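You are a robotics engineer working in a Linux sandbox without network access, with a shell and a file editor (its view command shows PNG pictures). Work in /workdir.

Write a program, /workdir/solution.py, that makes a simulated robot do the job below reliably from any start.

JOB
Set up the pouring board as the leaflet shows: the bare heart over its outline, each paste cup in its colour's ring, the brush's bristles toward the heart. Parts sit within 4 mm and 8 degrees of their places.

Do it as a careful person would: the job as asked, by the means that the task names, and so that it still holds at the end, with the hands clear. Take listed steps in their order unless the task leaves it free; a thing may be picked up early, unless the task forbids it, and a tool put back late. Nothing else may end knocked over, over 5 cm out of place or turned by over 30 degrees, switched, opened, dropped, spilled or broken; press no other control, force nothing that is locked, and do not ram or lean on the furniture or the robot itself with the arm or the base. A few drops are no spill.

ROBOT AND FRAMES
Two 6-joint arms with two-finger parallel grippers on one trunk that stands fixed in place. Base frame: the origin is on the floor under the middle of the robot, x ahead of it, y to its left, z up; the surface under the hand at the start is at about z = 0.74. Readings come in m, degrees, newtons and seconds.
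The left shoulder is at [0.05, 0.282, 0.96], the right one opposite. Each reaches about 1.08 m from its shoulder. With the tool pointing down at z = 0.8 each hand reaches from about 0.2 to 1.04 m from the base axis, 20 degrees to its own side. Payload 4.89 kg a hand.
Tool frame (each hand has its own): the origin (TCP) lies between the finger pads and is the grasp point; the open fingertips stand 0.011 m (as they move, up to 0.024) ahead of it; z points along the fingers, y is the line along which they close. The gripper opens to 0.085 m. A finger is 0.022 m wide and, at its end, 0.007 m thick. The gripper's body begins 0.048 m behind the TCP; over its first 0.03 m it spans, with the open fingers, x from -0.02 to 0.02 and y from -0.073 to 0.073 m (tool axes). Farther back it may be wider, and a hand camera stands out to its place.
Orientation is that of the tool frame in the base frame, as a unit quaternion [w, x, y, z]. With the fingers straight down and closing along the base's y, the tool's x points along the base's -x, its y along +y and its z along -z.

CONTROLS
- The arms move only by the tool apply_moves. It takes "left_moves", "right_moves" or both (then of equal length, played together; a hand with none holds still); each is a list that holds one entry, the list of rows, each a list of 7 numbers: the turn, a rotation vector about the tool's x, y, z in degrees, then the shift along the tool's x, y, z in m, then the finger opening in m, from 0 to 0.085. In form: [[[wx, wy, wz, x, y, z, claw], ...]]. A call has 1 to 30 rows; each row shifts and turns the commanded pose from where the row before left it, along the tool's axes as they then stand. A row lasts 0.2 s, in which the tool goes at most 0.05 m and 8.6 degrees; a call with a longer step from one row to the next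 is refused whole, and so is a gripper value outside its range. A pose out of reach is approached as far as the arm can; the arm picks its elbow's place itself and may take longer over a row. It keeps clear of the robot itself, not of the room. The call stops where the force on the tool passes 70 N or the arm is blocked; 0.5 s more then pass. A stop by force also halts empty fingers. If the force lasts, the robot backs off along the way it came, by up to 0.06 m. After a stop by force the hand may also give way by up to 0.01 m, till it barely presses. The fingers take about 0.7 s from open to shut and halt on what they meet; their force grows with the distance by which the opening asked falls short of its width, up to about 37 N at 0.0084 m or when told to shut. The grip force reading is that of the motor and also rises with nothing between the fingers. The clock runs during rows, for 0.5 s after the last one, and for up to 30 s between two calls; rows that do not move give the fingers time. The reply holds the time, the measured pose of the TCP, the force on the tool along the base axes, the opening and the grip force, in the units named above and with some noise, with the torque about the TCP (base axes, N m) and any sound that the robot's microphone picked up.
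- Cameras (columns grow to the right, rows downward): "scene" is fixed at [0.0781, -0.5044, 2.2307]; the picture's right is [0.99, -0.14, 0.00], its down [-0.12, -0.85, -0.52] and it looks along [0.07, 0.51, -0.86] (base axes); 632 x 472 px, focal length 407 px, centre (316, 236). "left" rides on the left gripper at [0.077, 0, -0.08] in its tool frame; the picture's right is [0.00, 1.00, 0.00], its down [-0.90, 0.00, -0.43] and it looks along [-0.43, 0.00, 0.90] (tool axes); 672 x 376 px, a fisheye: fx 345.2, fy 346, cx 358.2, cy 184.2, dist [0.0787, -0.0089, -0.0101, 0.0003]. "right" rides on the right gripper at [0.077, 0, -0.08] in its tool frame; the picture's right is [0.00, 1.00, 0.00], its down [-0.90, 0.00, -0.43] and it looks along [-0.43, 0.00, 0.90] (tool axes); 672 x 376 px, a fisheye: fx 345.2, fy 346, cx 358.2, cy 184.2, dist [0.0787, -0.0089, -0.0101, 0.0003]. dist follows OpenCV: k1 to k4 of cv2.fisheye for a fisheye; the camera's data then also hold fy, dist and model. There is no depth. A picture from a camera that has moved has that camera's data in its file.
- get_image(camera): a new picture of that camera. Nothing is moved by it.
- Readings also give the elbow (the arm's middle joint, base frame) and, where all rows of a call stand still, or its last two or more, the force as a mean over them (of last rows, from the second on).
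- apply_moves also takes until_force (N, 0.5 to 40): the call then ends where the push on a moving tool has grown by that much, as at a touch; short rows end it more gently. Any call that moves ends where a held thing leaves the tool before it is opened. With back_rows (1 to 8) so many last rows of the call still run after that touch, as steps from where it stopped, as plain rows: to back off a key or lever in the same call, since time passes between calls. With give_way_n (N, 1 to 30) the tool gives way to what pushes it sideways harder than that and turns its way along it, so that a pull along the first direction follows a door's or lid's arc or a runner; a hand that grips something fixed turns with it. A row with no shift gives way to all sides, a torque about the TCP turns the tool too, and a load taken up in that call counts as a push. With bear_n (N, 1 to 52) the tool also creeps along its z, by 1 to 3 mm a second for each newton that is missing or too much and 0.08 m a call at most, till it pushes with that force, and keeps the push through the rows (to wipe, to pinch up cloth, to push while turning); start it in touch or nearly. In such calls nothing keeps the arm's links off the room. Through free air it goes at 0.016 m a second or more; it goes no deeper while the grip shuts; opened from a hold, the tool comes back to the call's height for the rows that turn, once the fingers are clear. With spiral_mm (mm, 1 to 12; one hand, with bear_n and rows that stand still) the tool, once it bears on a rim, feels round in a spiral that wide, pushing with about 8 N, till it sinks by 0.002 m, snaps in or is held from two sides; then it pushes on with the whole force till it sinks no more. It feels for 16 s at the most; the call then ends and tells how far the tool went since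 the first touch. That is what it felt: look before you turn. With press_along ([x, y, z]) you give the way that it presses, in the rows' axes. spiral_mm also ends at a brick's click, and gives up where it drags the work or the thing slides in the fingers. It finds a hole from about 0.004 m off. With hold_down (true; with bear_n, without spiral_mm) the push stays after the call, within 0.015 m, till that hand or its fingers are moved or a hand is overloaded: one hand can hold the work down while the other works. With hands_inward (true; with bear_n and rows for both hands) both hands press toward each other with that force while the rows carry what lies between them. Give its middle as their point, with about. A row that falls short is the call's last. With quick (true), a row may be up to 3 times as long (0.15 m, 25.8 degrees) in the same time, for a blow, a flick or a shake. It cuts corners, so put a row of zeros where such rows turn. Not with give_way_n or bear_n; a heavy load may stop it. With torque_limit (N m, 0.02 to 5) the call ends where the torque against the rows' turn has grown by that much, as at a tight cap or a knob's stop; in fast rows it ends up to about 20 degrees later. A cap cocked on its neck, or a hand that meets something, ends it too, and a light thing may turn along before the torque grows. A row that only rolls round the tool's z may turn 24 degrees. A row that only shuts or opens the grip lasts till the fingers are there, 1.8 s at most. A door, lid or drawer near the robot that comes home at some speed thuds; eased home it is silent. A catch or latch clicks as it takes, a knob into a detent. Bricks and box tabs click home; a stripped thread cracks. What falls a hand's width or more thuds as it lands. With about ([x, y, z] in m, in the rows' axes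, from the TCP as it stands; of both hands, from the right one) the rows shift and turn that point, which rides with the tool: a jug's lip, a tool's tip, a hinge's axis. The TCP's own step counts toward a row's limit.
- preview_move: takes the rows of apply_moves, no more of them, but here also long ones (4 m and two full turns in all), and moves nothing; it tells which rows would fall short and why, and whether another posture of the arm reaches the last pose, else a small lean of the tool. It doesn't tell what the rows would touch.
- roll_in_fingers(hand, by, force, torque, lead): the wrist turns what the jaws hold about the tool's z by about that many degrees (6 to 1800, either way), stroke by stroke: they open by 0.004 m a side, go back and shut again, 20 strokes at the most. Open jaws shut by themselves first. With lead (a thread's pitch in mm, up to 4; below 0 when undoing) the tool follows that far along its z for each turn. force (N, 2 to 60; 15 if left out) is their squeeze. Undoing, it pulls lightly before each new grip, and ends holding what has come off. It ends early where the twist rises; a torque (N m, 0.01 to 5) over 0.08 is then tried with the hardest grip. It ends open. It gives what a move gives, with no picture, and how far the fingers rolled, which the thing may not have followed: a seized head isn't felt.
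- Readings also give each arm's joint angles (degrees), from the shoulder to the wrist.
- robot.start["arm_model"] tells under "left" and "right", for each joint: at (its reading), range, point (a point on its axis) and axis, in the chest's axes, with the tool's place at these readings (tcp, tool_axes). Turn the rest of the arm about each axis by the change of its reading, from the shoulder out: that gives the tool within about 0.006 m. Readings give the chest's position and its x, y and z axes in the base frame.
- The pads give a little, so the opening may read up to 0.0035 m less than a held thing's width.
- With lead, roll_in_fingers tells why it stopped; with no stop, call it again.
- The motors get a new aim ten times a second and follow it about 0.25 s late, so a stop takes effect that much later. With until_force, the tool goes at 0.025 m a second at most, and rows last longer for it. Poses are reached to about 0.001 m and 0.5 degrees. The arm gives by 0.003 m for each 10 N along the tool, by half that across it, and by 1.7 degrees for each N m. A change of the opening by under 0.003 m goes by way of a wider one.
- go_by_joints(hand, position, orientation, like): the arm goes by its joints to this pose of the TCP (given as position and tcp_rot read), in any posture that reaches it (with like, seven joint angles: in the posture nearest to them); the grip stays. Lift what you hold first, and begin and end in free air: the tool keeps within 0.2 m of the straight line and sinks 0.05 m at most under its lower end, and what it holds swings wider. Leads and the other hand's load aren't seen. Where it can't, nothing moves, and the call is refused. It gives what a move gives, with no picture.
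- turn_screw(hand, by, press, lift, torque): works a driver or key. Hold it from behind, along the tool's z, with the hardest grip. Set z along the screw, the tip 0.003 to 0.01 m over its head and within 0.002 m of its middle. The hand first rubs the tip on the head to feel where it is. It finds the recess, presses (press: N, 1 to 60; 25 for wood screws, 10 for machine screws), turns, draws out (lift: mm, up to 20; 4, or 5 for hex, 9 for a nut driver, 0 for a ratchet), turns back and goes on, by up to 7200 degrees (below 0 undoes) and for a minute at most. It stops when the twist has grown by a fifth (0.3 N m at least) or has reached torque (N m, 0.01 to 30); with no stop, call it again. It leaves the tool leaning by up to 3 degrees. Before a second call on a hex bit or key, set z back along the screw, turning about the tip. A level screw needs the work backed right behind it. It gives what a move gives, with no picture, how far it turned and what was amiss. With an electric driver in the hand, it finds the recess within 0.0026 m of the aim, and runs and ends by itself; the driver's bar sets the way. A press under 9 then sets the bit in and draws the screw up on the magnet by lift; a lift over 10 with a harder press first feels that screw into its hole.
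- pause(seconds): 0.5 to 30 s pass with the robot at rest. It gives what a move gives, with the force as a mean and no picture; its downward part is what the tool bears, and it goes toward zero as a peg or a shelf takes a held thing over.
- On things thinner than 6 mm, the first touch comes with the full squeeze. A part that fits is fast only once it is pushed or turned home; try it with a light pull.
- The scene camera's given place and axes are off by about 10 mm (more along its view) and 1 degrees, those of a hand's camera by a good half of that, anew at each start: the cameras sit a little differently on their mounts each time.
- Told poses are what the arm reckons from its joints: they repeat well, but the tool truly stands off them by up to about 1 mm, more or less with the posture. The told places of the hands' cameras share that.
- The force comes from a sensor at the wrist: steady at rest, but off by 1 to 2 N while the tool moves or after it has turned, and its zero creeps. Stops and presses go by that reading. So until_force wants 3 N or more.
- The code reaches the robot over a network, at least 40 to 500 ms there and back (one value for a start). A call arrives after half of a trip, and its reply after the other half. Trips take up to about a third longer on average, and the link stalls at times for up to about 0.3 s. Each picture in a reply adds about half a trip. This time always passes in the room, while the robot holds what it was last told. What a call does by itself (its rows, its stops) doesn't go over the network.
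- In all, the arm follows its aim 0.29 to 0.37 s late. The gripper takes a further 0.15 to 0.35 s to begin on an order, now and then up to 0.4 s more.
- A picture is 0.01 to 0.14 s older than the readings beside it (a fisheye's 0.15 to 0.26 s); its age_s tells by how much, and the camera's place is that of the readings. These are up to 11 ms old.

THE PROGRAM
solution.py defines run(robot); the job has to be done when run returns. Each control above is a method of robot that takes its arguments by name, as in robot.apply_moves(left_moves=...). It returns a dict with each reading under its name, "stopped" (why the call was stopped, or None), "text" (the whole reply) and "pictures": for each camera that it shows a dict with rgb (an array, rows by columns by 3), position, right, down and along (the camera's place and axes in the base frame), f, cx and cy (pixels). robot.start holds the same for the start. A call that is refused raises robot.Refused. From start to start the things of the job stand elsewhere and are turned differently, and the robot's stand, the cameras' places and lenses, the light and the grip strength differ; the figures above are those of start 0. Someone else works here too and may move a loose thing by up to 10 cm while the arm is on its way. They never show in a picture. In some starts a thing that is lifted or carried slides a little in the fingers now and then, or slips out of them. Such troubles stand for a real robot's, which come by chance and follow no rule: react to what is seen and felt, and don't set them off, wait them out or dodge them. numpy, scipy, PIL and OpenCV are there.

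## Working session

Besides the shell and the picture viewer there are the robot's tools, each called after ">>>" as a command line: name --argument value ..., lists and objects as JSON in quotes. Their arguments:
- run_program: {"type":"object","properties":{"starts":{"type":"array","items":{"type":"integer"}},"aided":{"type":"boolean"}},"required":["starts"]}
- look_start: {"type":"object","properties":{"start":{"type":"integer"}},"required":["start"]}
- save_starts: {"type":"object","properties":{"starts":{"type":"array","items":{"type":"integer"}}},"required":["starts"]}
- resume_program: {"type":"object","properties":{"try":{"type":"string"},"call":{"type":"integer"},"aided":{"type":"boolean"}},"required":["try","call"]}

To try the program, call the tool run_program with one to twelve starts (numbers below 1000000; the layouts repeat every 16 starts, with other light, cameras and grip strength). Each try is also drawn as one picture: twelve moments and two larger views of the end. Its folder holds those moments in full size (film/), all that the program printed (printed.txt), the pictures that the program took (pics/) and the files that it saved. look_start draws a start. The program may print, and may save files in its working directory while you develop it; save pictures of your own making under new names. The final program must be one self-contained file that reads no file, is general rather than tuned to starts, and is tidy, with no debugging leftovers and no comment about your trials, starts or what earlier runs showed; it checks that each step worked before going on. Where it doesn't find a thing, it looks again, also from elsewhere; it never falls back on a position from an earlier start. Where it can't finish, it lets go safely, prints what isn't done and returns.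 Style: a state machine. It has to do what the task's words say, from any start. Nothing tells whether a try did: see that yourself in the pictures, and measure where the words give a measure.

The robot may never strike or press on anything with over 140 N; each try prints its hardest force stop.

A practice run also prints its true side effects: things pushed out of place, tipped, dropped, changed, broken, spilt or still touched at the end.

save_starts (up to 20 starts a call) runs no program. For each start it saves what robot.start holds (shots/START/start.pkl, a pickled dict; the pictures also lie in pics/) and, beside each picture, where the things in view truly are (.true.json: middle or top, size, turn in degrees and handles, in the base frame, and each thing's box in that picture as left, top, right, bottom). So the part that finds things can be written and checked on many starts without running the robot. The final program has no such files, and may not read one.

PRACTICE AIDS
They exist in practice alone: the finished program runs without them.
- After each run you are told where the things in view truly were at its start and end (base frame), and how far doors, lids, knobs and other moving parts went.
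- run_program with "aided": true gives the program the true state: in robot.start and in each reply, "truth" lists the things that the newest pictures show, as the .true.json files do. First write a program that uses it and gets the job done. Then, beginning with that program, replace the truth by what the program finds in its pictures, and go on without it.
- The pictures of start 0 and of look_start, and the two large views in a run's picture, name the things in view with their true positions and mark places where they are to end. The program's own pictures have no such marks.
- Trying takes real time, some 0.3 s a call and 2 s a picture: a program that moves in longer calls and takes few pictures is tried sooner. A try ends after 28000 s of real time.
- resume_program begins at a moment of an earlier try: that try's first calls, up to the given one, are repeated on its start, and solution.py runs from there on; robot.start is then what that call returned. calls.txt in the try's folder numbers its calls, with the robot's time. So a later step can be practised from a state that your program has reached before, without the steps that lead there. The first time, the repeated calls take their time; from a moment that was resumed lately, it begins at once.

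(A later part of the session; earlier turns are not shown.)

```bash
cd /workdir && cat src/40_things.py
```

```text
# ---------------------------------------------------------------------------------------------
# The things of the job
# ---------------------------------------------------------------------------------------------

BOARD_Z = 0.754
DISCS = [(-0.106, -0.030), (-0.044, -0.030), (-0.119, 0.037), (-0.031, 0.037)]
RINGS = {"silver": (0.062, 0.003), "gold": (0.132, 0.075), "red": (0.062, 0.075), "blue": (0.132, 0.003)}
COLOURS = {"silver": SILVER, "gold": GOLD, "red": RED, "blue": BLUE}
HEART_PLACE, BRUSH_PLACE, STICK_PLACE = (-0.075, -0.013), (0.070, -0.098), (0.132, -0.055)
LEANS = np.array([0, 15, -15, 30, -30, 42, -42, 54, -54]) * DEG
FINGER_HALF, GRAZE = 0.011, 0.003


class Thing:
    """Something of known shape; its pose is None while it is not known.

    mark is a spot to look for first: its place, radius and contrast, and how many such to try;
    stray is by how many radii that spot may seem off its place.
    size is about its half length, grain the pixel step of a first search, near the distance under
    which a camera sees more than its shape is true to, and resting its pose but for place and heading.
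    """
    grain, near, stray, tumbles = 3.5, 0.2, 0.55, ()
    resting = shift(z=TABLE_Z)

    def __init__(self, name):
        self.name, self.pose = name, None

    def turns(self, pose):
        """How far it may be turned about the vertical, either way, before it looks the same."""
        return np.pi

    def slack(self, pose, reach=0.0, swing=0.0):
        """The spans of a search and the spreads of a fit for the thing on its support."""
        turns = self.turns(pose)
        return (reach, reach, 0, 0, 0, min(swing, turns)), (0.01, 0.01, 0, 0, 0, min(0.1, turns))

    def restings(self, on_board):
        """The poses, but for place and heading, in which it may have come to rest on table or board."""
        return [] if on_board else [self.resting]

    def has_room(self, pose, solids):
        return True

    def outline(self):
        """Some points on it, to aim a camera at."""
        points = self.edges(np.array([0.3, 0, 1]))[:, :3]
        return transform(self.pose, points[::1 + len(points) // 24])


def heart_outline(count=120):
    """Points on the heart's edge and their outward normals; the tip points along -y."""
    side, tip = 0.105, np.array([0, -0.082])
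    along = (np.arange(count // 5) + 0.5) / (count // 5)
    arc = -np.pi / 4 + np.pi * (np.arange(3 * count // 10) + 0.5) / (3 * count // 10)
    normals = np.vstack([np.tile(unit(np.array([1.0, -1.0])), (len(along), 1)),
                         np.c_[np.cos(arc), np.sin(arc)]])
    points = np.vstack([tip + side * along[:, None] * unit(np.ones(2)),
                        tip + side * np.array([0.5, 1.5]) / np.sqrt(2) + side / 2 * normals[len(along):]])
    return tuple(np.pad(np.vstack([half, half[::-1] * [-1, 1]]), ((0, 0), (0, 1)))
                 for half in (points, normals))


class Board(Thing):
    """The frame lies in the middle of the top face."""
    size, grain = 0.17, 6
    resting = shift(z=BOARD_Z)
    mark = ((*DISCS[3], 0.003), 0.021, DARK, 14)

    def edges(self, eye):
        line, normals = heart_outline(100)
        line, tangents = line + (*HEART_PLACE, 0), np.cross(UP, normals)
        edges = [edge_points(line + 0.0012 * outward, tangents, outward, eye, (*DARK[:4], 0.5))[k::2]
                 for k, outward in enumerate((normals, -normals))]
        edges += [silhouette(circle(x, y, 0.0203, 20), (0, 0.0035), eye, DARK, -0.0003) for x, y in DISCS]
        edges += [silhouette(circle(*RINGS[colour], 0.0214 if colour == "blue" else 0.0275, 28), (0, 0.012),
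                             eye, contrast) for colour, contrast in COLOURS.items()]
        block = rectangle(np.subtract(STICK_PLACE, (0.0127, 0.0098)), np.add(STICK_PLACE, (0.0127, 0.0098)))
        return np.vstack([*edges, silhouette(block, (0, 0.028), eye, DARK)])

    def carries(self, pose):
        return self.pose is not None and (abs(inverse(self.pose) @ pose)[:2, 3] < (0.17, 0.115)).all()

    def fittings(self):
        """The solids of what stands on it."""
        x, y = STICK_PLACE
        solids = [box(self.pose, (x - 0.013, y - 0.01, 0), (x + 0.013, y + 0.01, 0.028))]
        solids += [box(self.pose, (x - 0.004, -0.109, 0), (x + 0.004, -0.087, 0.02)) for x in (0.03, 0.11)]
        solids += [Cone(self.pose, *RINGS[colour], (0, 0.012), [0.022 if colour == "blue" else 0.028] * 2)
                   for colour in RINGS]
        return solids + [Cone(self.pose, *disc, (-0.01, 0.003), (0.02, 0.02)) for disc in DISCS]

    def solids(self):
        return [box(self.pose, (-0.17, -0.115, -0.014), (0.17, 0.115, 0)), *self.fittings()]


class Holder(Thing):
    """The stand on which brush and stick come; the frame lies on the table."""
    size, grain = 0.08, 4
    mark = ((0.06, 0.001, 0.012), 0.026, BROWN, 14)

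    def edges(self, eye):
        base = silhouette(rectangle((-0.08, -0.032), (0.08, 0.004)), (0, 0.012), eye, BROWN)
        wing = silhouette(rectangle((0.044, 0.004), (0.08, 0.032)), (0, 0.012), eye, BROWN)
        return np.vstack([base[(base[:, 0] < 0.044) | (base[:, 1] < 0)], wing[wing[:, 1] > 0.005]])

    def solids(self):
        return [box(self.pose, (-0.08, -0.032, 0), (0.08, 0.004, 0.012)),
                box(self.pose, (0.044, 0.004, 0), (0.08, 0.032, 0.012)),
                box(self.pose, (0.049, 0.009, 0), (0.075, 0.029, 0.04)),
                *(box(self.pose, (x - 0.004, -0.024, 0), (x + 0.004, -0.002, 0.032)) for x in (-0.06, 0.02))]


class Rest(Thing):
    """The block on which the heart comes; the frame lies on the table."""
    UNDER_HEART = level(0, 0.005, -0.0355, -8 * DEG)

    def solids(self):
        return [box(self.pose, (-0.045, -0.04, 0), (0.045, 0.04, 0.032))]

    def top(self):
        return transform(self.pose, list(product((-0.045, 0.045), (-0.04, 0.04), [0.032])))


class Leaflet(Thing):
    """The frame lies in the middle of the foot line, with y toward the wall."""
    FACE = turn(x=60 * DEG)
    size = 0.12
    resting = level(0, 0, TABLE_Z, -np.pi / 2)
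    mark = (transform(FACE, (0.112, 0.05, 0)), 0.022, WOOD, 12)

    def turns(self, pose):
        return 25 * DEG

    def edges(self, eye):
        line, normals = heart_outline(30)
        printed = [((0.3 * line + (0.112, 0.047, 0), normals), WOOD),
                   (rectangle((0.083, 0.015), (0.186, 0.085), 0.015), (*DARK[:4], 0.5)),
                   (circle(0.153, 0.073, 0.0088, 10), RED), (circle(0.174, 0.073, 0.0088, 10), GOLD),
                   (circle(0.025, 0.08, 0.008, 10), RED), (circle(0.046, 0.076, 0.0075, 10), GOLD)]
        eye = transform(inverse(self.FACE), eye)
        return moved_edges(self.FACE, np.vstack([edge_points(line, np.cross(UP, normals), normals, eye, contrast)
                                                 for (line, normals), contrast in printed]))

    def solids(self):
        """The leaflet itself, its neighbour to the left and the wall behind them."""
        face, ahead = self.FACE[:3, 2], np.array([1, 0, 0])
        return [Convex(self.pose, [((0, -0.002, 0), face), (0.215 * ahead, ahead), (-0.215 * ahead, -ahead),
                                   ((0, 0, 0.27), UP)]),
                Convex(self.pose, [((0, -0.03, 0), face), (-0.42 * ahead, ahead), ((0, 0, 0.3), UP)]),
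                Convex(self.pose, [((0, 0.2, 0), (0, -1, 0))])]


# ---------------------------------------------------------------------------------------------
# The parts to be moved
# ---------------------------------------------------------------------------------------------

@dataclass
class Grip:
    """The tool's pose in a part's frame, the part's width there and how awkward that hold is.

    At a grazing grip the fingertips are down on what the part lies on.
    """
    pose: np.ndarray
    width: float
    cost: float = 0.0
    grazing: bool = False


def grazing_grip(frame, lean, width):
    """The grip from above on a thin part that lies on the plane z = 0 of a frame, along its x."""
    corner = FINGER_HALF * abs(np.sin(lean))
    pose = pointing((0, 0, corner), 0, lean) @ shift(z=-fingertip(width))
    return Grip(frame @ pose, width, 2 * abs(lean), True)


@dataclass
class Stance:
    """How the tool takes a part where it rests, as (pose, opening) steps; backward, how it leaves it."""
    approach: list
    tilting: list = field(default_factory=list)
    cost: float = 0.0
    joints: np.ndarray = None

    @property
    def hover(self):
        return self.approach[0][0]

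    @property
    def grasp(self):
        return (self.approach + self.tilting)[-1][0]


class Part(Thing):
    """A thing to be moved.

    seats are its places in the board's frame, and seat is the one it has been seen to sit in.
    socket is how deep it sinks into its seat, spiral how widely the seat is felt for, hover how far
    back the tool begins its approach, margins how much wider than the part the fingers are to take
    and to leave it, and play the spans of a search and the spreads of a fit for it in the fingers.
    A flat part shows the hand that holds it only its edge, so it is looked at from elsewhere.
    nestle is a last small move of the part in its seat, before the fingers open.

    If it can be picked up after a fall, lying is its pose on its side but for place and heading.
    tumbles are the ways in which it may then be turned about its middle, give or take the wobble.
    """
    symmetries = [np.eye(4)]
    seat, nestle, lift, hover, spiral, flat = None, None, 0.03, 0.075, 0.004, False
    play = (0, 0.002, 0.02, 0, 0, 0), (0, 0.001, 0.01, 0, 0, 0)

    def __init__(self, name):
        super().__init__(name)
        self.tried = []

    @property
    def girth(self):
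        """How high its middle is when it lies."""
        return (self.lying @ self.middle)[2, 3] - TABLE_Z

    def lies(self, pose):
        """Whether it has fallen over or down."""
        return pose[2, 2] < 0.7

    def has_room(self, pose, solids):
        return clearance(placed_balls(pose[None], self.balls()), solids)[0] > -0.007

    def could_rest(self, pose, solids):
        """Whether it would touch some of the solids at that pose, without being sunk into them."""
        balls = placed_balls(pose[None], self.balls())
        return clearance(balls, solids)[0] < 0.003 and room(balls[0, :, :3].mean(0), solids) > self.girth / 2 - 0.003

    def stances(self, pose, grip, taking):
        """The ways to hold the part by this grip where it rests at pose."""
        opening, pose = grip.width + self.margins[not taking], self.gripped(pose)
        grasps = [raised(pose @ symmetry @ grip.pose, GRAZE * (grip.grazing and self.lies(pose)))
                  for symmetry in self.symmetries]
        return [Stance([(grasp @ shift(z=-back), opening) for back in (self.hover, 0.03, 0)]) for grasp in grasps]

    def gripped(self, pose):
        """The pose that it takes as the fingers shut on it."""
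        return pose

    def stays(self, sight, pose):
        """Whether a sight, if only a weak one, bears out that the part is at pose."""
        leeway = (0.01, 8 * DEG) if sight.sure else (0.004, 5 * DEG)
        return sight.least > 0.42 and sight.seen > 0.15 and close(sight.pose, pose, *leeway)

    def face(self):
        """The direction from which it is seen best, if there is one."""
        return None

    def restings(self, on_board):
        return []

    def sits(self, pose, goal):
        """Whether the part at pose is well within the leeway of its place."""
        return apart(pose, goal) < 0.0028 and abs(wrap(yaw_of(pose) - yaw_of(goal))) < 4 * DEG


class Round(Part):
    """A turned shape of (height, radius) points; the frame lies in its foot."""
    symmetries = [turn(z=spin * DEG) for spin in range(0, 360, 15)]
    size, grain, wobble = 0.03, 2.5, (12 * DEG, 12 * DEG, 12 * DEG)

    def __init__(self, name):
        super().__init__(name)
        (_, foot), (height, top) = self.profile[:2]
        tilt = np.arctan2(height, top - foot)
        self.lying = shift(z=TABLE_Z + foot * np.sin(tilt)) @ turn(y=tilt)
        self.middle = shift(z=0.55 * self.grip_height)
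        self.tumbles = [turn(y=angle) for angle in (0, 20 * DEG, tilt - 20 * DEG, tilt, tilt + 20 * DEG)]
        self.tumbles += [turn(y=np.pi)] * (len(self.profile) == 2)

    def restings(self, on_board):
        return [shift(z=BOARD_Z if on_board else TABLE_Z)]

    def turns(self, pose):
        return 0 if abs(pose[2, 2]) > 0.99 else np.pi

    def sits(self, pose, goal):
        return apart(pose, goal) < 0.003 and abs(pose[2, 3] - goal[2, 3]) < 0.003

    def solids(self):
        return [Cone(self.pose, 0, 0, (low[0], high[0]), (low[1], high[1]))
                for low, high in zip(self.profile, self.profile[1:])]

    def balls(self):
        heights, radii = np.array(self.profile).T
        return np.array([(r * np.cos(a), r * np.sin(a), z, 0.006)
                         for z in np.linspace(0.004, heights[-1] - 0.004, 5)
                         for r in [np.interp(z, heights, radii) - 0.005] for a in np.arange(8) * np.pi / 4])

    def grips(self):
        return [Grip(pointing((0, 0, self.grip_height), 0, lean), self.width, abs(lean) * (1.0 if lean > 0 else 1.1))
                for lean in LEANS]

    def fallen_grips(self):
        """Grips with the fingertips just past the axis, from all sides, to turn it over by stages."""
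        grips = []
        for height, lean, side in product((0.6, 0.95), (36, 48, 60, 90, 120, 132, 144), (1, -1)):
            height *= self.grip_height
            radius = np.interp(height + np.array([-0.012, 0.012]), *zip(*self.profile)).max()
            pose = pointing((0, 0, height), 0, side * lean * DEG) @ shift(z=0.42 * radius - fingertip(2 * radius))
            grips.append(Grip(pose, 2 * radius, 20 * abs(height - self.middle[2, 3])))
        return grips


class Riser(Round):
    profile = [(0, 0.026), (0.04, 0.0195)]
    seats, socket = [shift(*disc) for disc in DISCS], 0.004
    grip_height, width, margins = 0.038, 0.046, (0.029, 0.016)
    mark = ((0, 0, 0.04), 0.0195, PALE_BLUE, 16)

    def edges(self, eye):
        """Its closed end shows only from above; from elsewhere its mouth shows best."""
        wall = silhouette(circle(0, 0, 0.0257), (0, 0.04), eye, CLEAR, -0.0065)
        if eye[2] > 0.04 + 0.3 * np.hypot(*eye[:2]):
            return np.vstack([wall, silhouette(circle(0, 0, 0.0193), (0.0395, 0.04), eye, PALE_BLUE)])
        return np.vstack([wall[wall[:, 2] > 0], wire(circle(0, 0, 0.0256, 28), 0.0007, 0.001, eye, (*FAINT[:4], 0.6))])

    def top(self):
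        return transform(self.pose, circle(0, 0, 0.0195)[0] + 0.04 * UP)


class PasteCup(Round):
    profile = [(0, 0.019), (0.057, 0.0275)]
    socket, near = 0.012, 0.3
    grip_height, width, margins = 0.052, 0.055, (0.025, 0.012)

    def __init__(self, colour):
        super().__init__(f"{colour} paste cup")
        self.seats = [shift(*RINGS[colour])]
        self.mark = ((0, 0, 0.055), 0.026, COLOURS[colour], 8)

    def edges(self, eye):
        """From above the rim tells most of where it is, and from the side or below the wall."""
        contrast, steep = self.mark[2], eye[2] > 0.057 + 0.3 * np.hypot(*eye[:2])
        wall = silhouette(circle(0, 0, 0.0188), (0, 0.054), eye, FAINT if steep else CLEAR, 0.0075)
        radius, height = (0.0263, 0.0562) if contrast is SILVER else (0.0282, 0.0556)
        if eye[2] > 0.057:
            rim = silhouette(circle(0, 0, radius, 48), (height, 0.057), eye, contrast)
        else:
            rim = shaft([((0.0548, 0.057), (0.0268, 0.028), (DARK[0], *contrast[1:]))], eye, 32)
        return np.vstack([wall[wall[:, 2] < 0.05], rim])


class Dropper(Round):
    profile = [(0, 0.0165), (0.055, 0.0165), (0.066, 0.0105), (0.078, 0.0105), (0.098, 0.003)]
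    seats, socket, hover = [shift(*RINGS["blue"])], 0.012, 0.09
    grip_height, width, margins = 0.054, 0.033, (0.027, 0.012)
    mark, stray = ((0, 0, 0.03), 0.016, BLUE, 8), 1.3

    def edges(self, eye):
        """The label's upper edge counts most, as the blue ring may lie against the rest of it."""
        label = shaft([((0.0146, 0.049), (0.0163, 0.0163), DEEP_BLUE)], eye, 48)
        lower = label[:, 2] < 0.0485
        label[lower, 6:] = BLUE
        label[lower, 10] = np.where(label[lower, 2] < 0.015, 0.3, 0.5)
        return np.vstack([label, silhouette(circle(0, 0, 0.0105, 16), (0.066, 0.078), eye, FAINT)])


class Brush(Part):
    """The frame lies in the middle, with the bristles toward -x."""
    PIECES = [((-0.075, -0.064), (0.0027, 0.0035), DARK), ((-0.035, -0.009), (0.0037, 0.0037), DARK),
              ((-0.009, 0.0785), (0.0042, 0.0028), PLAIN)]
    IN_HOLDER = shift(-0.02, -0.013, 0.028)
    seats, socket, margins = [shift(*BRUSH_PLACE, 0.016)], 0.008, (0.027, 0.016)
    play = (0, 0, 0, 0, 0, 0), (0, 0.001, 0.0002, 0, 0, 0)
    size, grain = 0.08, 2
    mark = ((-0.022, 0, 0), 0.008, DARK, 0)
    lying, middle = shift(z=TABLE_Z + 0.004), shift(*mark[0])
    tumbles, wobble = [turn(y=tilt * DEG) for tilt in (0, 6, -6)], (0, 5 * DEG, 2 * DEG)

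    def lies(self, pose):
        return pose[2, 3] < BOARD_Z + 0.009

    def edges(self, eye):
        axis = turn(y=np.pi / 2)
        return moved_edges(axis, shaft(self.PIECES, transform(inverse(axis), eye)))

    def solids(self):
        return [box(self.pose, (-0.08, -0.004, -0.004), (0.08, 0.004, 0.004))]

    def balls(self):
        return np.array([(x, 0, 0, 0.006) for x in np.linspace(-0.076, 0.076, 17)])

    def grips(self):
        return [Grip(pointing((0, 0, 0.0135 - 0.003 * abs(lean)), heading, lean), 0.008, abs(lean))
                for heading in (0, np.pi) for lean in LEANS[:7]]

    def fallen_grips(self):
        return [grazing_grip(level(along, 0, -0.004, heading), lean, 0.008)
                for along in (0, 0.015, -0.02) for heading in (0, np.pi) for lean in LEANS[:3]]


class Stick(Part):
    """The frame lies in the lower end, with x across the flat side.

    Its round end cannot stand, so it is left leaning on one end of the slot with its foot close by.
    """
    nestle = shift(0.0012, 0, 0.0007) @ turn(y=1.2 * DEG)
    IN_HOLDER = shift(0.062, 0.019, 0.012)
    seats, socket, margins = [shift(*STICK_PLACE)], 0.028, (0.028, 0.018)
    lift, hover, spiral, flat = 0.038, 0.06, 0.002, True
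    symmetries = [end @ turn(z=spin) for end in (np.eye(4), shift(z=0.114) @ turn(y=np.pi)) for spin in (0, np.pi)]
    play = (0, 0, 0.03, 0, 8 * DEG, 0), (0.002, 0.002, 0.01, 0, 0.1, 0)
    size, grain = 0.114, 1.5
    mark = ((0, 0, 0.057), 0.008, WOOD, 0)
    lying, middle = level(-0.057, 0, TABLE_Z + 0.001, np.pi / 2) @ turn(x=np.pi / 2), shift(z=0.008)
    tumbles, wobble = [turn(x=tilt * DEG) for tilt in (90, 83, 97)], (5 * DEG, 0, 2 * DEG)

    def slack(self, pose, reach=0.0, swing=0.0):
        """Upright in a slot it can only lean."""
        if self.lies(pose):
            return super().slack(pose, reach, swing)
        return (0.002, 0.002, 0, 5 * DEG, 5 * DEG, 0), (0.001, 0.001, 0, 0.05, 0.05, 0)

    def sits(self, pose, goal):
        return apart(pose @ shift(z=0.057), goal) < 0.0032

    def face(self):
        return self.pose[:3, 1]

    def gripped(self, pose):
        return pose if self.lies(pose) else level(*transform(pose, 0.014 * UP)[:2], pose[2, 3], yaw_of(pose))

    def edges(self, eye):
        face = turn(x=np.pi / 2)
        return moved_edges(face, silhouette(stadium(0.114, 0.01), (-0.001, 0.001), transform(inverse(face), eye), TAN))

    def solids(self):
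        return [box(self.pose, (-0.007, -0.003, 0), (0.007, 0.003, 0.114))]

    def balls(self):
        return np.array([(0, 0, z, 0.006) for z in np.linspace(0.005, 0.109, 12)])

    def grips(self):
        return [Grip(pointing((0, 0, 0.1), 0, lean), 0.002, abs(lean)) for lean in LEANS[:7]]

    def fallen_grips(self):
        """Lying flat it can be taken only by its edges."""
        under = shift(0, -0.001, 0.1) @ turn(x=-np.pi / 2)
        return [grazing_grip(under @ turn(z=side * np.pi / 2), side * lean * DEG, 0.01)
                for side in (1, -1) for lean in (0, 20, 40)]


class Heart(Part):
    """The frame lies in the middle, with the tip toward -y.

    It is too wide for the jaws, so it is pinched by an edge.  The gripper clears the table only with
    its fingers pitched down.  They jam on the edge at that pitch and, as they shut, tilt the heart
    about the far side of its support till it lies flat between them.
    """
    LOBE, RADIUS, HALF, BITE = np.array([0.0371, 0.0294, 0]), 0.0525, 0.0035, 0.028
    PITCHES = np.array([(16, 24), (16, 30), (22, 30), (22, 36), (28, 36), (22, 42), (28, 42)]) * DEG
    seats, socket, lift, flat = [shift(*HEART_PLACE, 0.0435)], 0.0, 0.025, True
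    play = (0.015, 0, 0.015, 0, 10 * DEG, 0), (0.01, 0, 0.01, 0, 0.1, 0)
    size, grain = 0.085, 5
    resting = shift(z=TABLE_Z + 0.0355)
    mark = ((0, 0.008, 0), 0.06, WOOD, 5)

    def __init__(self, name, bearers):
        super().__init__(name)
        self.bearers = bearers

    def restings(self, on_board):
        return [shift(z=BOARD_Z + self.seats[0][2, 3]) if on_board else self.resting]

    def edges(self, eye):
        return silhouette(heart_outline(), (-self.HALF, self.HALF), eye, WOOD)

    def solids(self):
        square = self.pose @ level(0, -0.082, 0, np.pi / 4)
        return [box(square, (0, 0, -self.HALF), (0.105, 0.105, self.HALF)),
                *(Cone(self.pose, side * self.LOBE[0], self.LOBE[1], (-self.HALF, self.HALF), [self.RADIUS] * 2)
                  for side in (-1, 1))]

    def balls(self):
        edge = heart_outline(40)[0]
        points = np.vstack([scale * edge[::skip] for scale, skip in ((0.96, 1), (0.7, 2), (0.4, 3))])
        return np.c_[points, np.full(len(points), 0.005)]

    def grips(self):
        spots = [(self.LOBE * [side, 1, 1] + self.RADIUS * np.array([np.cos(a), np.sin(a), 0]), a)
                 for side, angles in ((1, range(-45, 11, 11)), (-1, range(170, 226, 11)))
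                 for a in np.array(angles) * DEG]
        spots += [((0.007 * np.cos(a), -0.071 + 0.007 * np.sin(a), 0), a) for a in np.arange(230, 311, 10) * DEG]
        return [Grip(pointing(spot, normal + np.pi, np.pi / 2) @ level(0, 0, self.BITE - fingertip(0.02), roll),
                     2 * self.HALF) for spot, normal in spots for roll in (np.pi / 2, -np.pi / 2)]

    def stances(self, pose, grip, taking):
        flat = pose @ grip.pose
        tip = level(*flat[:3, 3] + self.HALF * UP, np.arctan2(flat[1, 2], flat[0, 2])) @ shift(x=fingertip(0.02))
        edge = transform(inverse(tip) @ pose, heart_outline(400)[0])
        bite = -edge[abs(edge[:, 1]) < 0.011, 0].min()
        tops = [thing.top() for thing in self.bearers if thing.pose is not None and apart(thing.pose, pose) < 0.1]
        if not tops:
            return []
        pivot = shift(transform(inverse(tip), np.vstack(tops))[:, 0].max(), 0, -2 * self.HALF)

        def jam(tilt, slant):
            """The tool with its upper fingertip on the tilted heart and its fingers slanted across the edge."""
            gap = bite * np.sin(slant) + 2 * self.HALF * np.cos(slant)
            fingers = pivot @ turn(y=tilt) @ inverse(pivot) @ turn(y=slant) @ shift(z=self.HALF - gap / 2)
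            return tip @ fingers @ inverse(tip) @ flat, gap

        stances = []
        for tilt, pitch in self.PITCHES:
            tilting = [jam(part * tilt, (1 - part) * pitch) for part in np.linspace(0, 1, 7)]
            entry, opening = tilting[0][0], tilting[0][1] + 0.01
            outside = entry @ shift(z=-0.036)
            approach = [(raised(outside, 0.08), opening), (outside, opening), (entry, opening)]
            stances.append(Stance(approach, tilting, 2 * tilt + pitch))
        return stances
```

```bash
cd /workdir && cat src/45_scene.py src/55_hand.py src/60_plan.py
```

```text
# ---------------------------------------------------------------------------------------------
# What is known of the table
# ---------------------------------------------------------------------------------------------

class Clutter:
    """Whatever else lies about: cells that every view shows coloured or dark, taken as low posts."""
    CORNER, CELL, SHAPE, TOP = np.array([0.1, -0.8]), 0.008, (150, 220), TABLE_Z + 0.026
    centre, extent = np.zeros(3), np.inf

    def __init__(self, views, solids):
        cells = np.moveaxis(np.indices(self.SHAPE), 0, -1) * self.CELL + self.CORNER
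        places = np.dstack([cells, np.full(self.SHAPE, TABLE_Z + 0.008)])
        seen, plain = np.zeros((2, *self.SHAPE), bool)
        for view in views:
            pixels = view.project(places)
            light, *tints = np.moveaxis(view.sample(view.channels, pixels), -1, 0)
            seen |= view.shows(pixels)
            plain |= view.shows(pixels) & (np.hypot(*tints) < 0.15) & (light > 0.35)
        known = clearance(point_balls(places.reshape(-1, 3)), solids) < 0.03
        taken = (seen & ~plain & ~known.reshape(self.SHAPE)).astype(np.uint8)
        taken = cv2.morphologyEx(taken, cv2.MORPH_OPEN, np.ones((2, 2), np.uint8))
        self.room = (cv2.distanceTransform(1 - taken, cv2.DIST_L2, 5) - 1.5) * self.CELL
        self.bare = cells[plain & (self.room > 0.05)]

    def distance(self, points):
        cells = np.clip((points[:, :2] - self.CORNER) / self.CELL + 0.5, 0, np.array(self.SHAPE) - 1)
        return np.hypot(np.maximum(self.room[tuple(cells.astype(int).T)], 0),
                        np.maximum(points[:, 2] - self.TOP, 0))


class Scene:
    """The things of the job; parts are listed in the leaflet's order."""

    def __init__(self):
        self.board, self.leaflet = Board("board"), Leaflet("leaflet")
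        self.holder, self.rest = Holder("brush holder"), Rest("heart's rest")
        self.risers = [Riser(f"riser cup {number}") for number in (1, 2, 3, 4)]
        self.heart = Heart("heart", [self.rest, *self.risers])
        self.cups = [PasteCup(colour) for colour in ("silver", "gold", "red")]
        self.dropper, self.tools = Dropper("dropper"), [Brush("brush"), Stick("stir stick")]
        self.parts = [*self.risers, self.heart, *self.cups, self.dropper, *self.tools]
        self.clutter = None

    @property
    def mapped(self):
        return self.clutter is not None

    def solids(self, *but):
        """The solids of the things whose places are known, but for those named."""
        things = [self.board, self.leaflet, self.holder, self.rest, *self.parts]
        return [solid for thing in things if thing.pose is not None and thing not in but
                for solid in thing.solids()]

    def obstacles(self, *but):
        return [slab(TABLE_Z), *filter(None, [self.clutter]), *self.solids(*but)]

    def missing(self):
        """The things to look for, the plainest to see first."""
        things = [self.heart, self.holder, *self.cups[::-1], self.dropper, *self.risers, *self.tools]
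        return [thing for thing in things if thing.pose is None]

    def forget(self, part):
        """Take a part as lost; if it was in the holder, that may have been moved with all on it."""
        on_holder = [tool for tool in self.tools if tool.pose is not None and self.holder.pose is not None
                     and apart(tool.pose, self.holder.pose @ tool.IN_HOLDER) < 0.005]
        for thing in [self.holder, *on_holder] if part in on_holder else [part]:
            thing.pose = None
        part.seat = None

    def berths(self, thing):
        """The free places made for a part, where it is looked for first."""
        berths = [self.board.pose @ seat for seat in thing.seats] if thing in self.parts and self.mapped else []
        if thing in self.tools and self.holder.pose is not None:
            berths.append(self.holder.pose @ thing.IN_HOLDER)
        return [berth for berth in berths if thing.has_room(berth, self.solids(thing, self.board, self.holder))]

    def locate(self, thing, views, least_seen=0.3):
        """Give the thing the pose that the views agree on best; of several views, two must see it."""
        solids, best = self.solids(thing), 0.1
        sights = [track([view], thing, berth, solids=solids) for berth, view in product(self.berths(thing), views)]
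        for on_board in (False, True) if self.mapped else (False,):
            for resting in thing.restings(on_board):
                sights += [sight for sight in discover(views, thing, resting, solids)
                           if self.board.carries(sight.pose) == on_board and thing.has_room(sight.pose, solids)]
        for guess in [sight.pose for sight in sights if sight.sure]:
            agreed = [view for view in views if view.sees(transform(guess, thing.mark[0]))
                      and track([view], thing, guess, 0.006, 2 * DEG, solids).sure]
            if len(agreed) >= min(2, len(views)):
                joint = fit(agreed, thing, guess, shift(*guess[:3, 3]), thing.slack(guess)[1], solids)
                score = (joint.support - 0.45) * len(agreed)
                if joint.seen > least_seen and score > best:
                    best, thing.pose = score, joint.pose

    def leads(self, part, views):
        """The places where the views show something like the part after a fall, the likeliest first."""
        contrast, solids = (*part.mark[2][:3], 2.5), self.solids(part)
        known = self.solids(part, self.board) + self.board.fittings()
        places, sights = [], []
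        for place in spots(views, contrast, TABLE_Z + part.girth + np.arange(4) * 0.014, min(part.mark[1], 0.012)):
            free = room(place, solids) > 0.4 * part.girth and room(place * (1, 1, 0), [self.clutter]) > 0.01
            if free and len(places) < 8 and all(np.linalg.norm(place - other) > part.girth for other in places):
                clear = sorted((view for view in views if view.sees(place, solids)), key=lambda view: view.slant(place))
                if sum(stands_out(view, place, contrast, known) for view in clear) > 1:
                    places.append(place)
                    sights.append(rummage(clear[:3], part, place, solids))
        return [(sight.pose @ part.middle)[:3, 3] for sight in sorted(sights, key=lambda sight: -sight.support)
                if sight.support > 0.4 and part.could_rest(sight.pose, [slab(TABLE_Z), *solids])]

    def confirm(self, part, views, place):
        """Give a fallen part its pose, if the views show it well at that place."""
        solids = self.solids(part)
        sight = rummage(views, part, place, solids)
        if sight.unanimous and sight.support > 0.68 and part.could_rest(sight.pose, [slab(TABLE_Z), *solids]):
            part.pose = sight.pose

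    def complete(self, views):
        """Look for the missing things in the views; return whether all are known now."""
        missing = self.missing()
        for thing in missing if len(views) > 1 else []:
            self.locate(thing, views)
            if thing is self.heart and thing.pose is not None and abs(thing.pose - thing.resting)[2, 3] < 0.002:
                if self.rest.pose is None or apart(self.rest.pose, thing.pose) > 0.03:
                    self.rest.pose = thing.pose @ Rest.UNDER_HEART
        if self.holder in missing and all(tool.pose is None for tool in self.tools if tool in missing):
            self.holder.pose = None
        if not self.mapped and not self.missing():
            self.clutter = Clutter(views, self.solids())
        return not self.missing()

    def board_in(self, views):
        """The board's pose as the first view has it, so that the arm's and the camera's errors drop out.

        The other views are shifted so as to agree with it.
        """
        board, solids = self.board, self.solids(self.board)
        sights = [fit([view], board, board.pose, board.pose, (0.002, 0.002, 0, 0, 0, 0.003), solids) for view in views]
        poses = [sight.pose if sight.support > 0.55 and sight.seen > 0.08 else board.pose for sight in sights]
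        for view, pose in zip(views, poses):
            view.told = poses[0] @ inverse(pose) @ view.told
        return poses[0]

    def judge(self, part, views, seat):
        """Look for a part where it was left, and note whether it sits in that seat; return whether it was seen."""
        board = self.board_in(views)
        sight = track(views, part, part.pose, 0.008, 4 * DEG, self.solids(part))
        if not sight.unanimous and not part.stays(sight, part.pose):
            return False
        part.pose = sight.pose
        part.seat = seat if seat is not None and part.sits(part.pose, board @ seat) else None
        return True

    def next_choices(self):
        """The (part, seat) pairs open in the first step of the leaflet that is not done, nearest first."""
        waiting = [part for part in self.parts if part.seat is None]
        parts = [part for part in waiting if part.seats is waiting[0].seats]
        pairs = [(part, seat) for part in parts for seat in part.seats
                 if not any(seat is other.seat for other in self.parts)]
        return sorted(pairs, key=lambda pair: apart(pair[0].pose, self.board.pose @ pair[1]))

    def stops(self, part):
        """Poses at which the part can be put down on its way."""
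        if part is self.heart:
            poses = [self.rest.pose @ inverse(Rest.UNDER_HEART) @ turn(z=yaw * DEG) for yaw in (0, 25, -25, 50, -50)]
            return [pose for pose in poses if part.has_room(pose, self.solids(part))]
        places = np.pad(self.clutter.bare, ((0, 0), (0, 1)))
        places = places[clearance(point_balls(places + TABLE_Z * UP), self.solids(part), 0.1) > 0.08]
        chosen = []
        while len(places) and len(chosen) < 8:
            chosen.append(places[np.linalg.norm(places[:, :2] - (0.6, -0.05), axis=1).argmin()])
            places = places[np.linalg.norm(places - chosen[-1], axis=1) > 0.07]
        upright = ([self.holder.pose @ part.IN_HOLDER] if part in self.tools
                   else [shift(*place) @ part.resting for place in chosen])
        return upright + [level(*place, yaw * DEG) @ part.lying for place in chosen[:4] for yaw in range(0, 360, 45)]


# ---------------------------------------------------------------------------------------------
# A hand
# ---------------------------------------------------------------------------------------------

CAMERA, CAMERA_TILT = np.array([0.077, 0, -0.08]), 25.5 * DEG


class Hand:
    """An arm with its gripper and camera.  mount is how the camera sits off its told place."""

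    def __init__(self, robot, side):
        self.robot, self.side = robot, side
        sign = 1 if side == "left" else -1
        self.shoulder = SHOULDER * [1, sign, 1]
        self.home = pointing((0.42, 0.52 * sign, 1.08))
        self.mount, self.opening = np.zeros(6), OPEN
        self.read(robot.start)

    def read(self, reply):
        scalar, *vector = reply[f"{self.side}_tcp_rot"]
        self.pose = shift(*reply[f"{self.side}_position"])
        self.pose[:3, :3] = Rotation.from_quat([*vector, scalar]).as_matrix()
        self.joints = np.delete(reply[f"{self.side}_joint angles"], 2) * DEG
        self.gap = reply[f"{self.side}_finger_gap"]

    def look(self, *screens):
        return View(self.robot.get_image(camera=self.side)["pictures"][self.side], self, screens)

    def body(self):
        return Balls(bulk(self, self.pose[None], gripper_balls(self.gap))[2][0])

    def holds(self, width):
        """Whether the shut fingers have halted on something of about that width."""
        return max(self.opening + 0.001, width - 0.006) < self.gap < width + 0.005

    def play(self, poses, **options):
        """Go through the poses, row by row; return why the call stopped early, or None."""
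        for first in range(0, len(poses), 30):
            chunk, rows = poses[first:first + 30], []
            for start, end in zip([self.pose, *chunk], chunk):
                change = inverse(start) @ end
                rows.append([float(value) for value in (*rotvec(change) / DEG, *change[:3, 3], self.opening)])
            reply = self.robot.apply_moves(**{f"{self.side}_moves": [rows]}, **options)
            self.read(reply)
            if reply["stopped"]:
                return reply["stopped"]
        return None

    def follow(self, poses):
        """Go through the poses and make sure of having arrived."""
        stopped = self.play([*poses, poses[-1]])
        if stopped:
            raise Trouble(f"the {self.side} arm {stopped}")
        if not close(self.pose, poses[-1], 0.006, 3 * DEG):
            raise OutOfReach(f"the {self.side} arm fell short")

    def go(self, end, pace=1.0, long_way=False):
        """Move along a straight line, starting and ending softly."""
        for stop in between(self.pose, end, 0.8 * pace, 140 * DEG * pace, long_way):
            self.follow(between(self.pose, stop, 0.03 * pace, 5.3 * DEG * pace, eased=True))

    def feel(self, end, step=0.004):
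        """Move slowly along a straight line till the tool meets something; return whether it did."""
        return bool(self.play(between(self.pose, end, step), until_force=3))

    def seek_hole(self, width):
        """Feel round for the hole under what the hand holds, and push it in."""
        self.play([self.pose] * 2, bear_n=6, spiral_mm=1000 * width, press_along=(-UP @ self.pose[:3, :3]).tolist())

    def grip(self, opening):
        if abs(opening - self.opening) > 0.002:
            self.opening = float(np.clip(opening, 0, OPEN))
            self.play([self.pose] * 2)


# ---------------------------------------------------------------------------------------------
# Planning
# ---------------------------------------------------------------------------------------------

NEAR_GAP, TRAVEL_GAP = 0.002, 0.02


def bulk(hand, poses, tool_balls):
    """Joint angles, reach and the balls of arm, gripper and load at each pose."""
    joints, reached, arm = solve_arm(hand.side, poses)
    return joints, reached, np.concatenate([arm, placed_balls(poses, tool_balls)], 1)


def laden_balls(part, grip):
    """The balls of the gripper and of the part in it, in the tool frame."""
    return np.vstack([gripper_balls(grip.width), placed_balls(inverse(grip.pose)[None], part.balls())[0]])


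def strain(joints):
    """How awkward joint angles are: near a limit, stretched out or near the wrist's lock."""
    room = np.minimum(joints - JOINT_RANGE[:, 0], JOINT_RANGE[:, 1] - joints).min(-1)
    return np.maximum(0, 1 - room / (20 * DEG)) ** 2


def spread(steps, step=0.02):
    """The (pose, opening) steps with more of them in between."""
    dense = [steps[0]]
    for (start, was), (end, gap) in zip(steps, steps[1:]):
        poses = between(start, end, step)
        dense += zip(poses, np.linspace(was, gap, len(poses) + 1)[1:])
    return dense


def staleness(part, stance):
    """How like a stance is to those that have been tried on the part before."""
    return sum(np.exp(-(np.linalg.norm(rotvec(inverse(pose) @ stance.grasp)) / (25 * DEG)) ** 2)
               for pose in part.tried if apart(pose, stance.grasp) < 0.03)


def rate_stances(hand, part, pose, grip, taking, solids):
    """The stances at which this hand can take or leave the part, cheapest first."""
    stances, rated = part.stances(pose, grip, taking), []
    if not stances:
        return []
    lifted = np.array([raised(stance.grasp, part.lift) for stance in stances])
    joints, reached, balls = bulk(hand, lifted, laden_balls(part, grip))
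    # A part may touch its neighbours where it is taken, and graze them on its way up.
    aloft = clearance(balls, solids) + 0.007 * taking
    for k in np.flatnonzero(reached & (aloft > NEAR_GAP)):
        stance = stances[k]
        poses, gaps = zip(*spread(stance.approach), *stance.tilting)
        path, reached, arm = solve_arm(hand.side, np.array(poses))
        if not reached.all():
            continue
        tool = np.array([placed_balls(pose[None], gripper_balls(gap))[0] for pose, gap in zip(poses, gaps)])
        gap = min(clearance(np.concatenate([arm, tool], 1), solids).min(), aloft[k])
        if gap > NEAR_GAP:
            stance.cost += strain(path).max() + 3 * max(0, 1 - gap / 0.014) ** 2 + 0.5 * staleness(part, stance)
            stance.joints = joints[k]
            rated.append(stance)
    return sorted(rated, key=lambda stance: stance.cost)


def route(hand, start, end, tool_balls, solids, floor=TABLE_Z, gap=TRAVEL_GAP):
    """Legs (pose, long way round) from start to end, as low as the solids and the floor allow; or None."""
    def gap_along(poses, more=()):
        joints, reached, balls = bulk(hand, poses, tool_balls)
        smooth = reached.all() and abs(np.diff(joints, axis=0)).max(initial=0) < 20 * DEG
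        return clearance(balls, [*solids, *more]).min() if smooth else -np.inf

    def room_at(*poses):
        return min(clearance(bulk(hand, np.array(poses), tool_balls)[2], solids).min(), gap)

    def climbs(pose, height):
        """Poses at that height that can be reached from pose, straight up or drawn in."""
        inward = np.append(unit(hand.shoulder[:2] - pose[:2, 3]), 0)
        tops = [shift(*(pull * inward + (height - pose[2, 3]) * UP)) @ pose for pull in (0, 0.06, 0.15)]
        return [top for top in tops if gap_along(between(pose, top, 0.015)) > room_at(pose) - 0.004]

    if apart(start, end) < 0.03:
        if gap_along(np.r_[[start], between(start, end, 0.01, 3 * DEG)]) > room_at(start, end) - 0.002:
            return [(end, False)]
    for rise in (0, 0.015, 0.03, 0.05, 0.08, 0.12, 0.17, 0.24):
        height = max(start[2, 3], end[2, 3]) + rise
        for first, last, long_way in product(climbs(start, height), climbs(end, height), (False, True)):
            if gap_along(np.r_[[first], between(first, last, 0.02, 4 * DEG, long_way)], [slab(floor)]) > gap:
                return [(first, False), (last, long_way), (end, False)]
    return None


@dataclass
class Move:
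    """How a hand brings a part to a target; seat is None where that is only a stop on the way."""
    hand: Hand
    part: Part
    grip: Grip
    take: Stance
    leave: Stance
    target: np.ndarray
    seat: np.ndarray = None

    def cost(self):
        return (self.grip.cost + self.take.cost + self.leave.cost
                + 0.08 * abs(self.take.joints - self.leave.joints).sum()
                + 0.03 * abs(self.take.joints - self.hand.joints).sum())


def best_move(hands, part, source, target, solids):
    """The easiest move of a part from source to target, or None."""
    moves = []
    for hand, grip in product(hands, part.fallen_grips() if part.lies(source) else part.grips()):
        takes = rate_stances(hand, part, source, grip, True, solids)
        leaves = rate_stances(hand, part, target, grip, False, solids) if takes else []
        moves += [Move(hand, part, grip, take, leave, target) for take, leave in product(takes[:12], leaves[:12])]
    for move in sorted(moves, key=Move.cost)[:25]:
        ends = (raised(stance.grasp, part.lift) for stance in (move.take, move.leave))
        if route(move.hand, *ends, laden_balls(part, move.grip), solids):
            return move
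    return None


def vantages(hand, points, distance, swing, face, solids, unknown):
    """Tool poses from which the camera sees most of the points, about swing off the arm's own bearing.

    Where a face is given, they look along that direction or against it as nearly as they can.
    """
    target = points.mean(0)
    bearing = np.arctan2(*(target - hand.shoulder)[1::-1]) + swing
    asides = np.arange(-50, 51, 25) if face is None else np.arange(-120, 121, 20)
    poses, costs = [], []
    for aside, pitch, back in product(asides * DEG, np.array([15, 30, 45, 55]) * DEG, (0, 0.06, 0.12)):
        pose = pointing(target, bearing + aside, pitch - CAMERA_TILT)
        gaze = pose[:3, :3] @ (-np.sin(CAMERA_TILT), 0, np.cos(CAMERA_TILT))
        eye = target - distance * gaze - back * np.append(unit((target - hand.shoulder)[:2]), 0)
        pose[:3, 3] = eye - pose[:3, :3] @ CAMERA
        poses.append(pose)
        askew = abs(aside) + pitch if face is None else 0.3 * abs(aside) + 9 * max(0, 0.75 - abs(unit(eye - target) @ face))
        costs.append(askew + 6 * back + 4 * (1 - in_sight(eye, points, solids).mean()))
    joints, reached, balls = bulk(hand, np.array(poses), gripper_balls(OPEN))
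    usable = reached & (clearance(balls, [*solids, *unknown]) > TRAVEL_GAP)
    return [poses[k] for k in np.argsort(costs + strain(joints)) if usable[k]]
```

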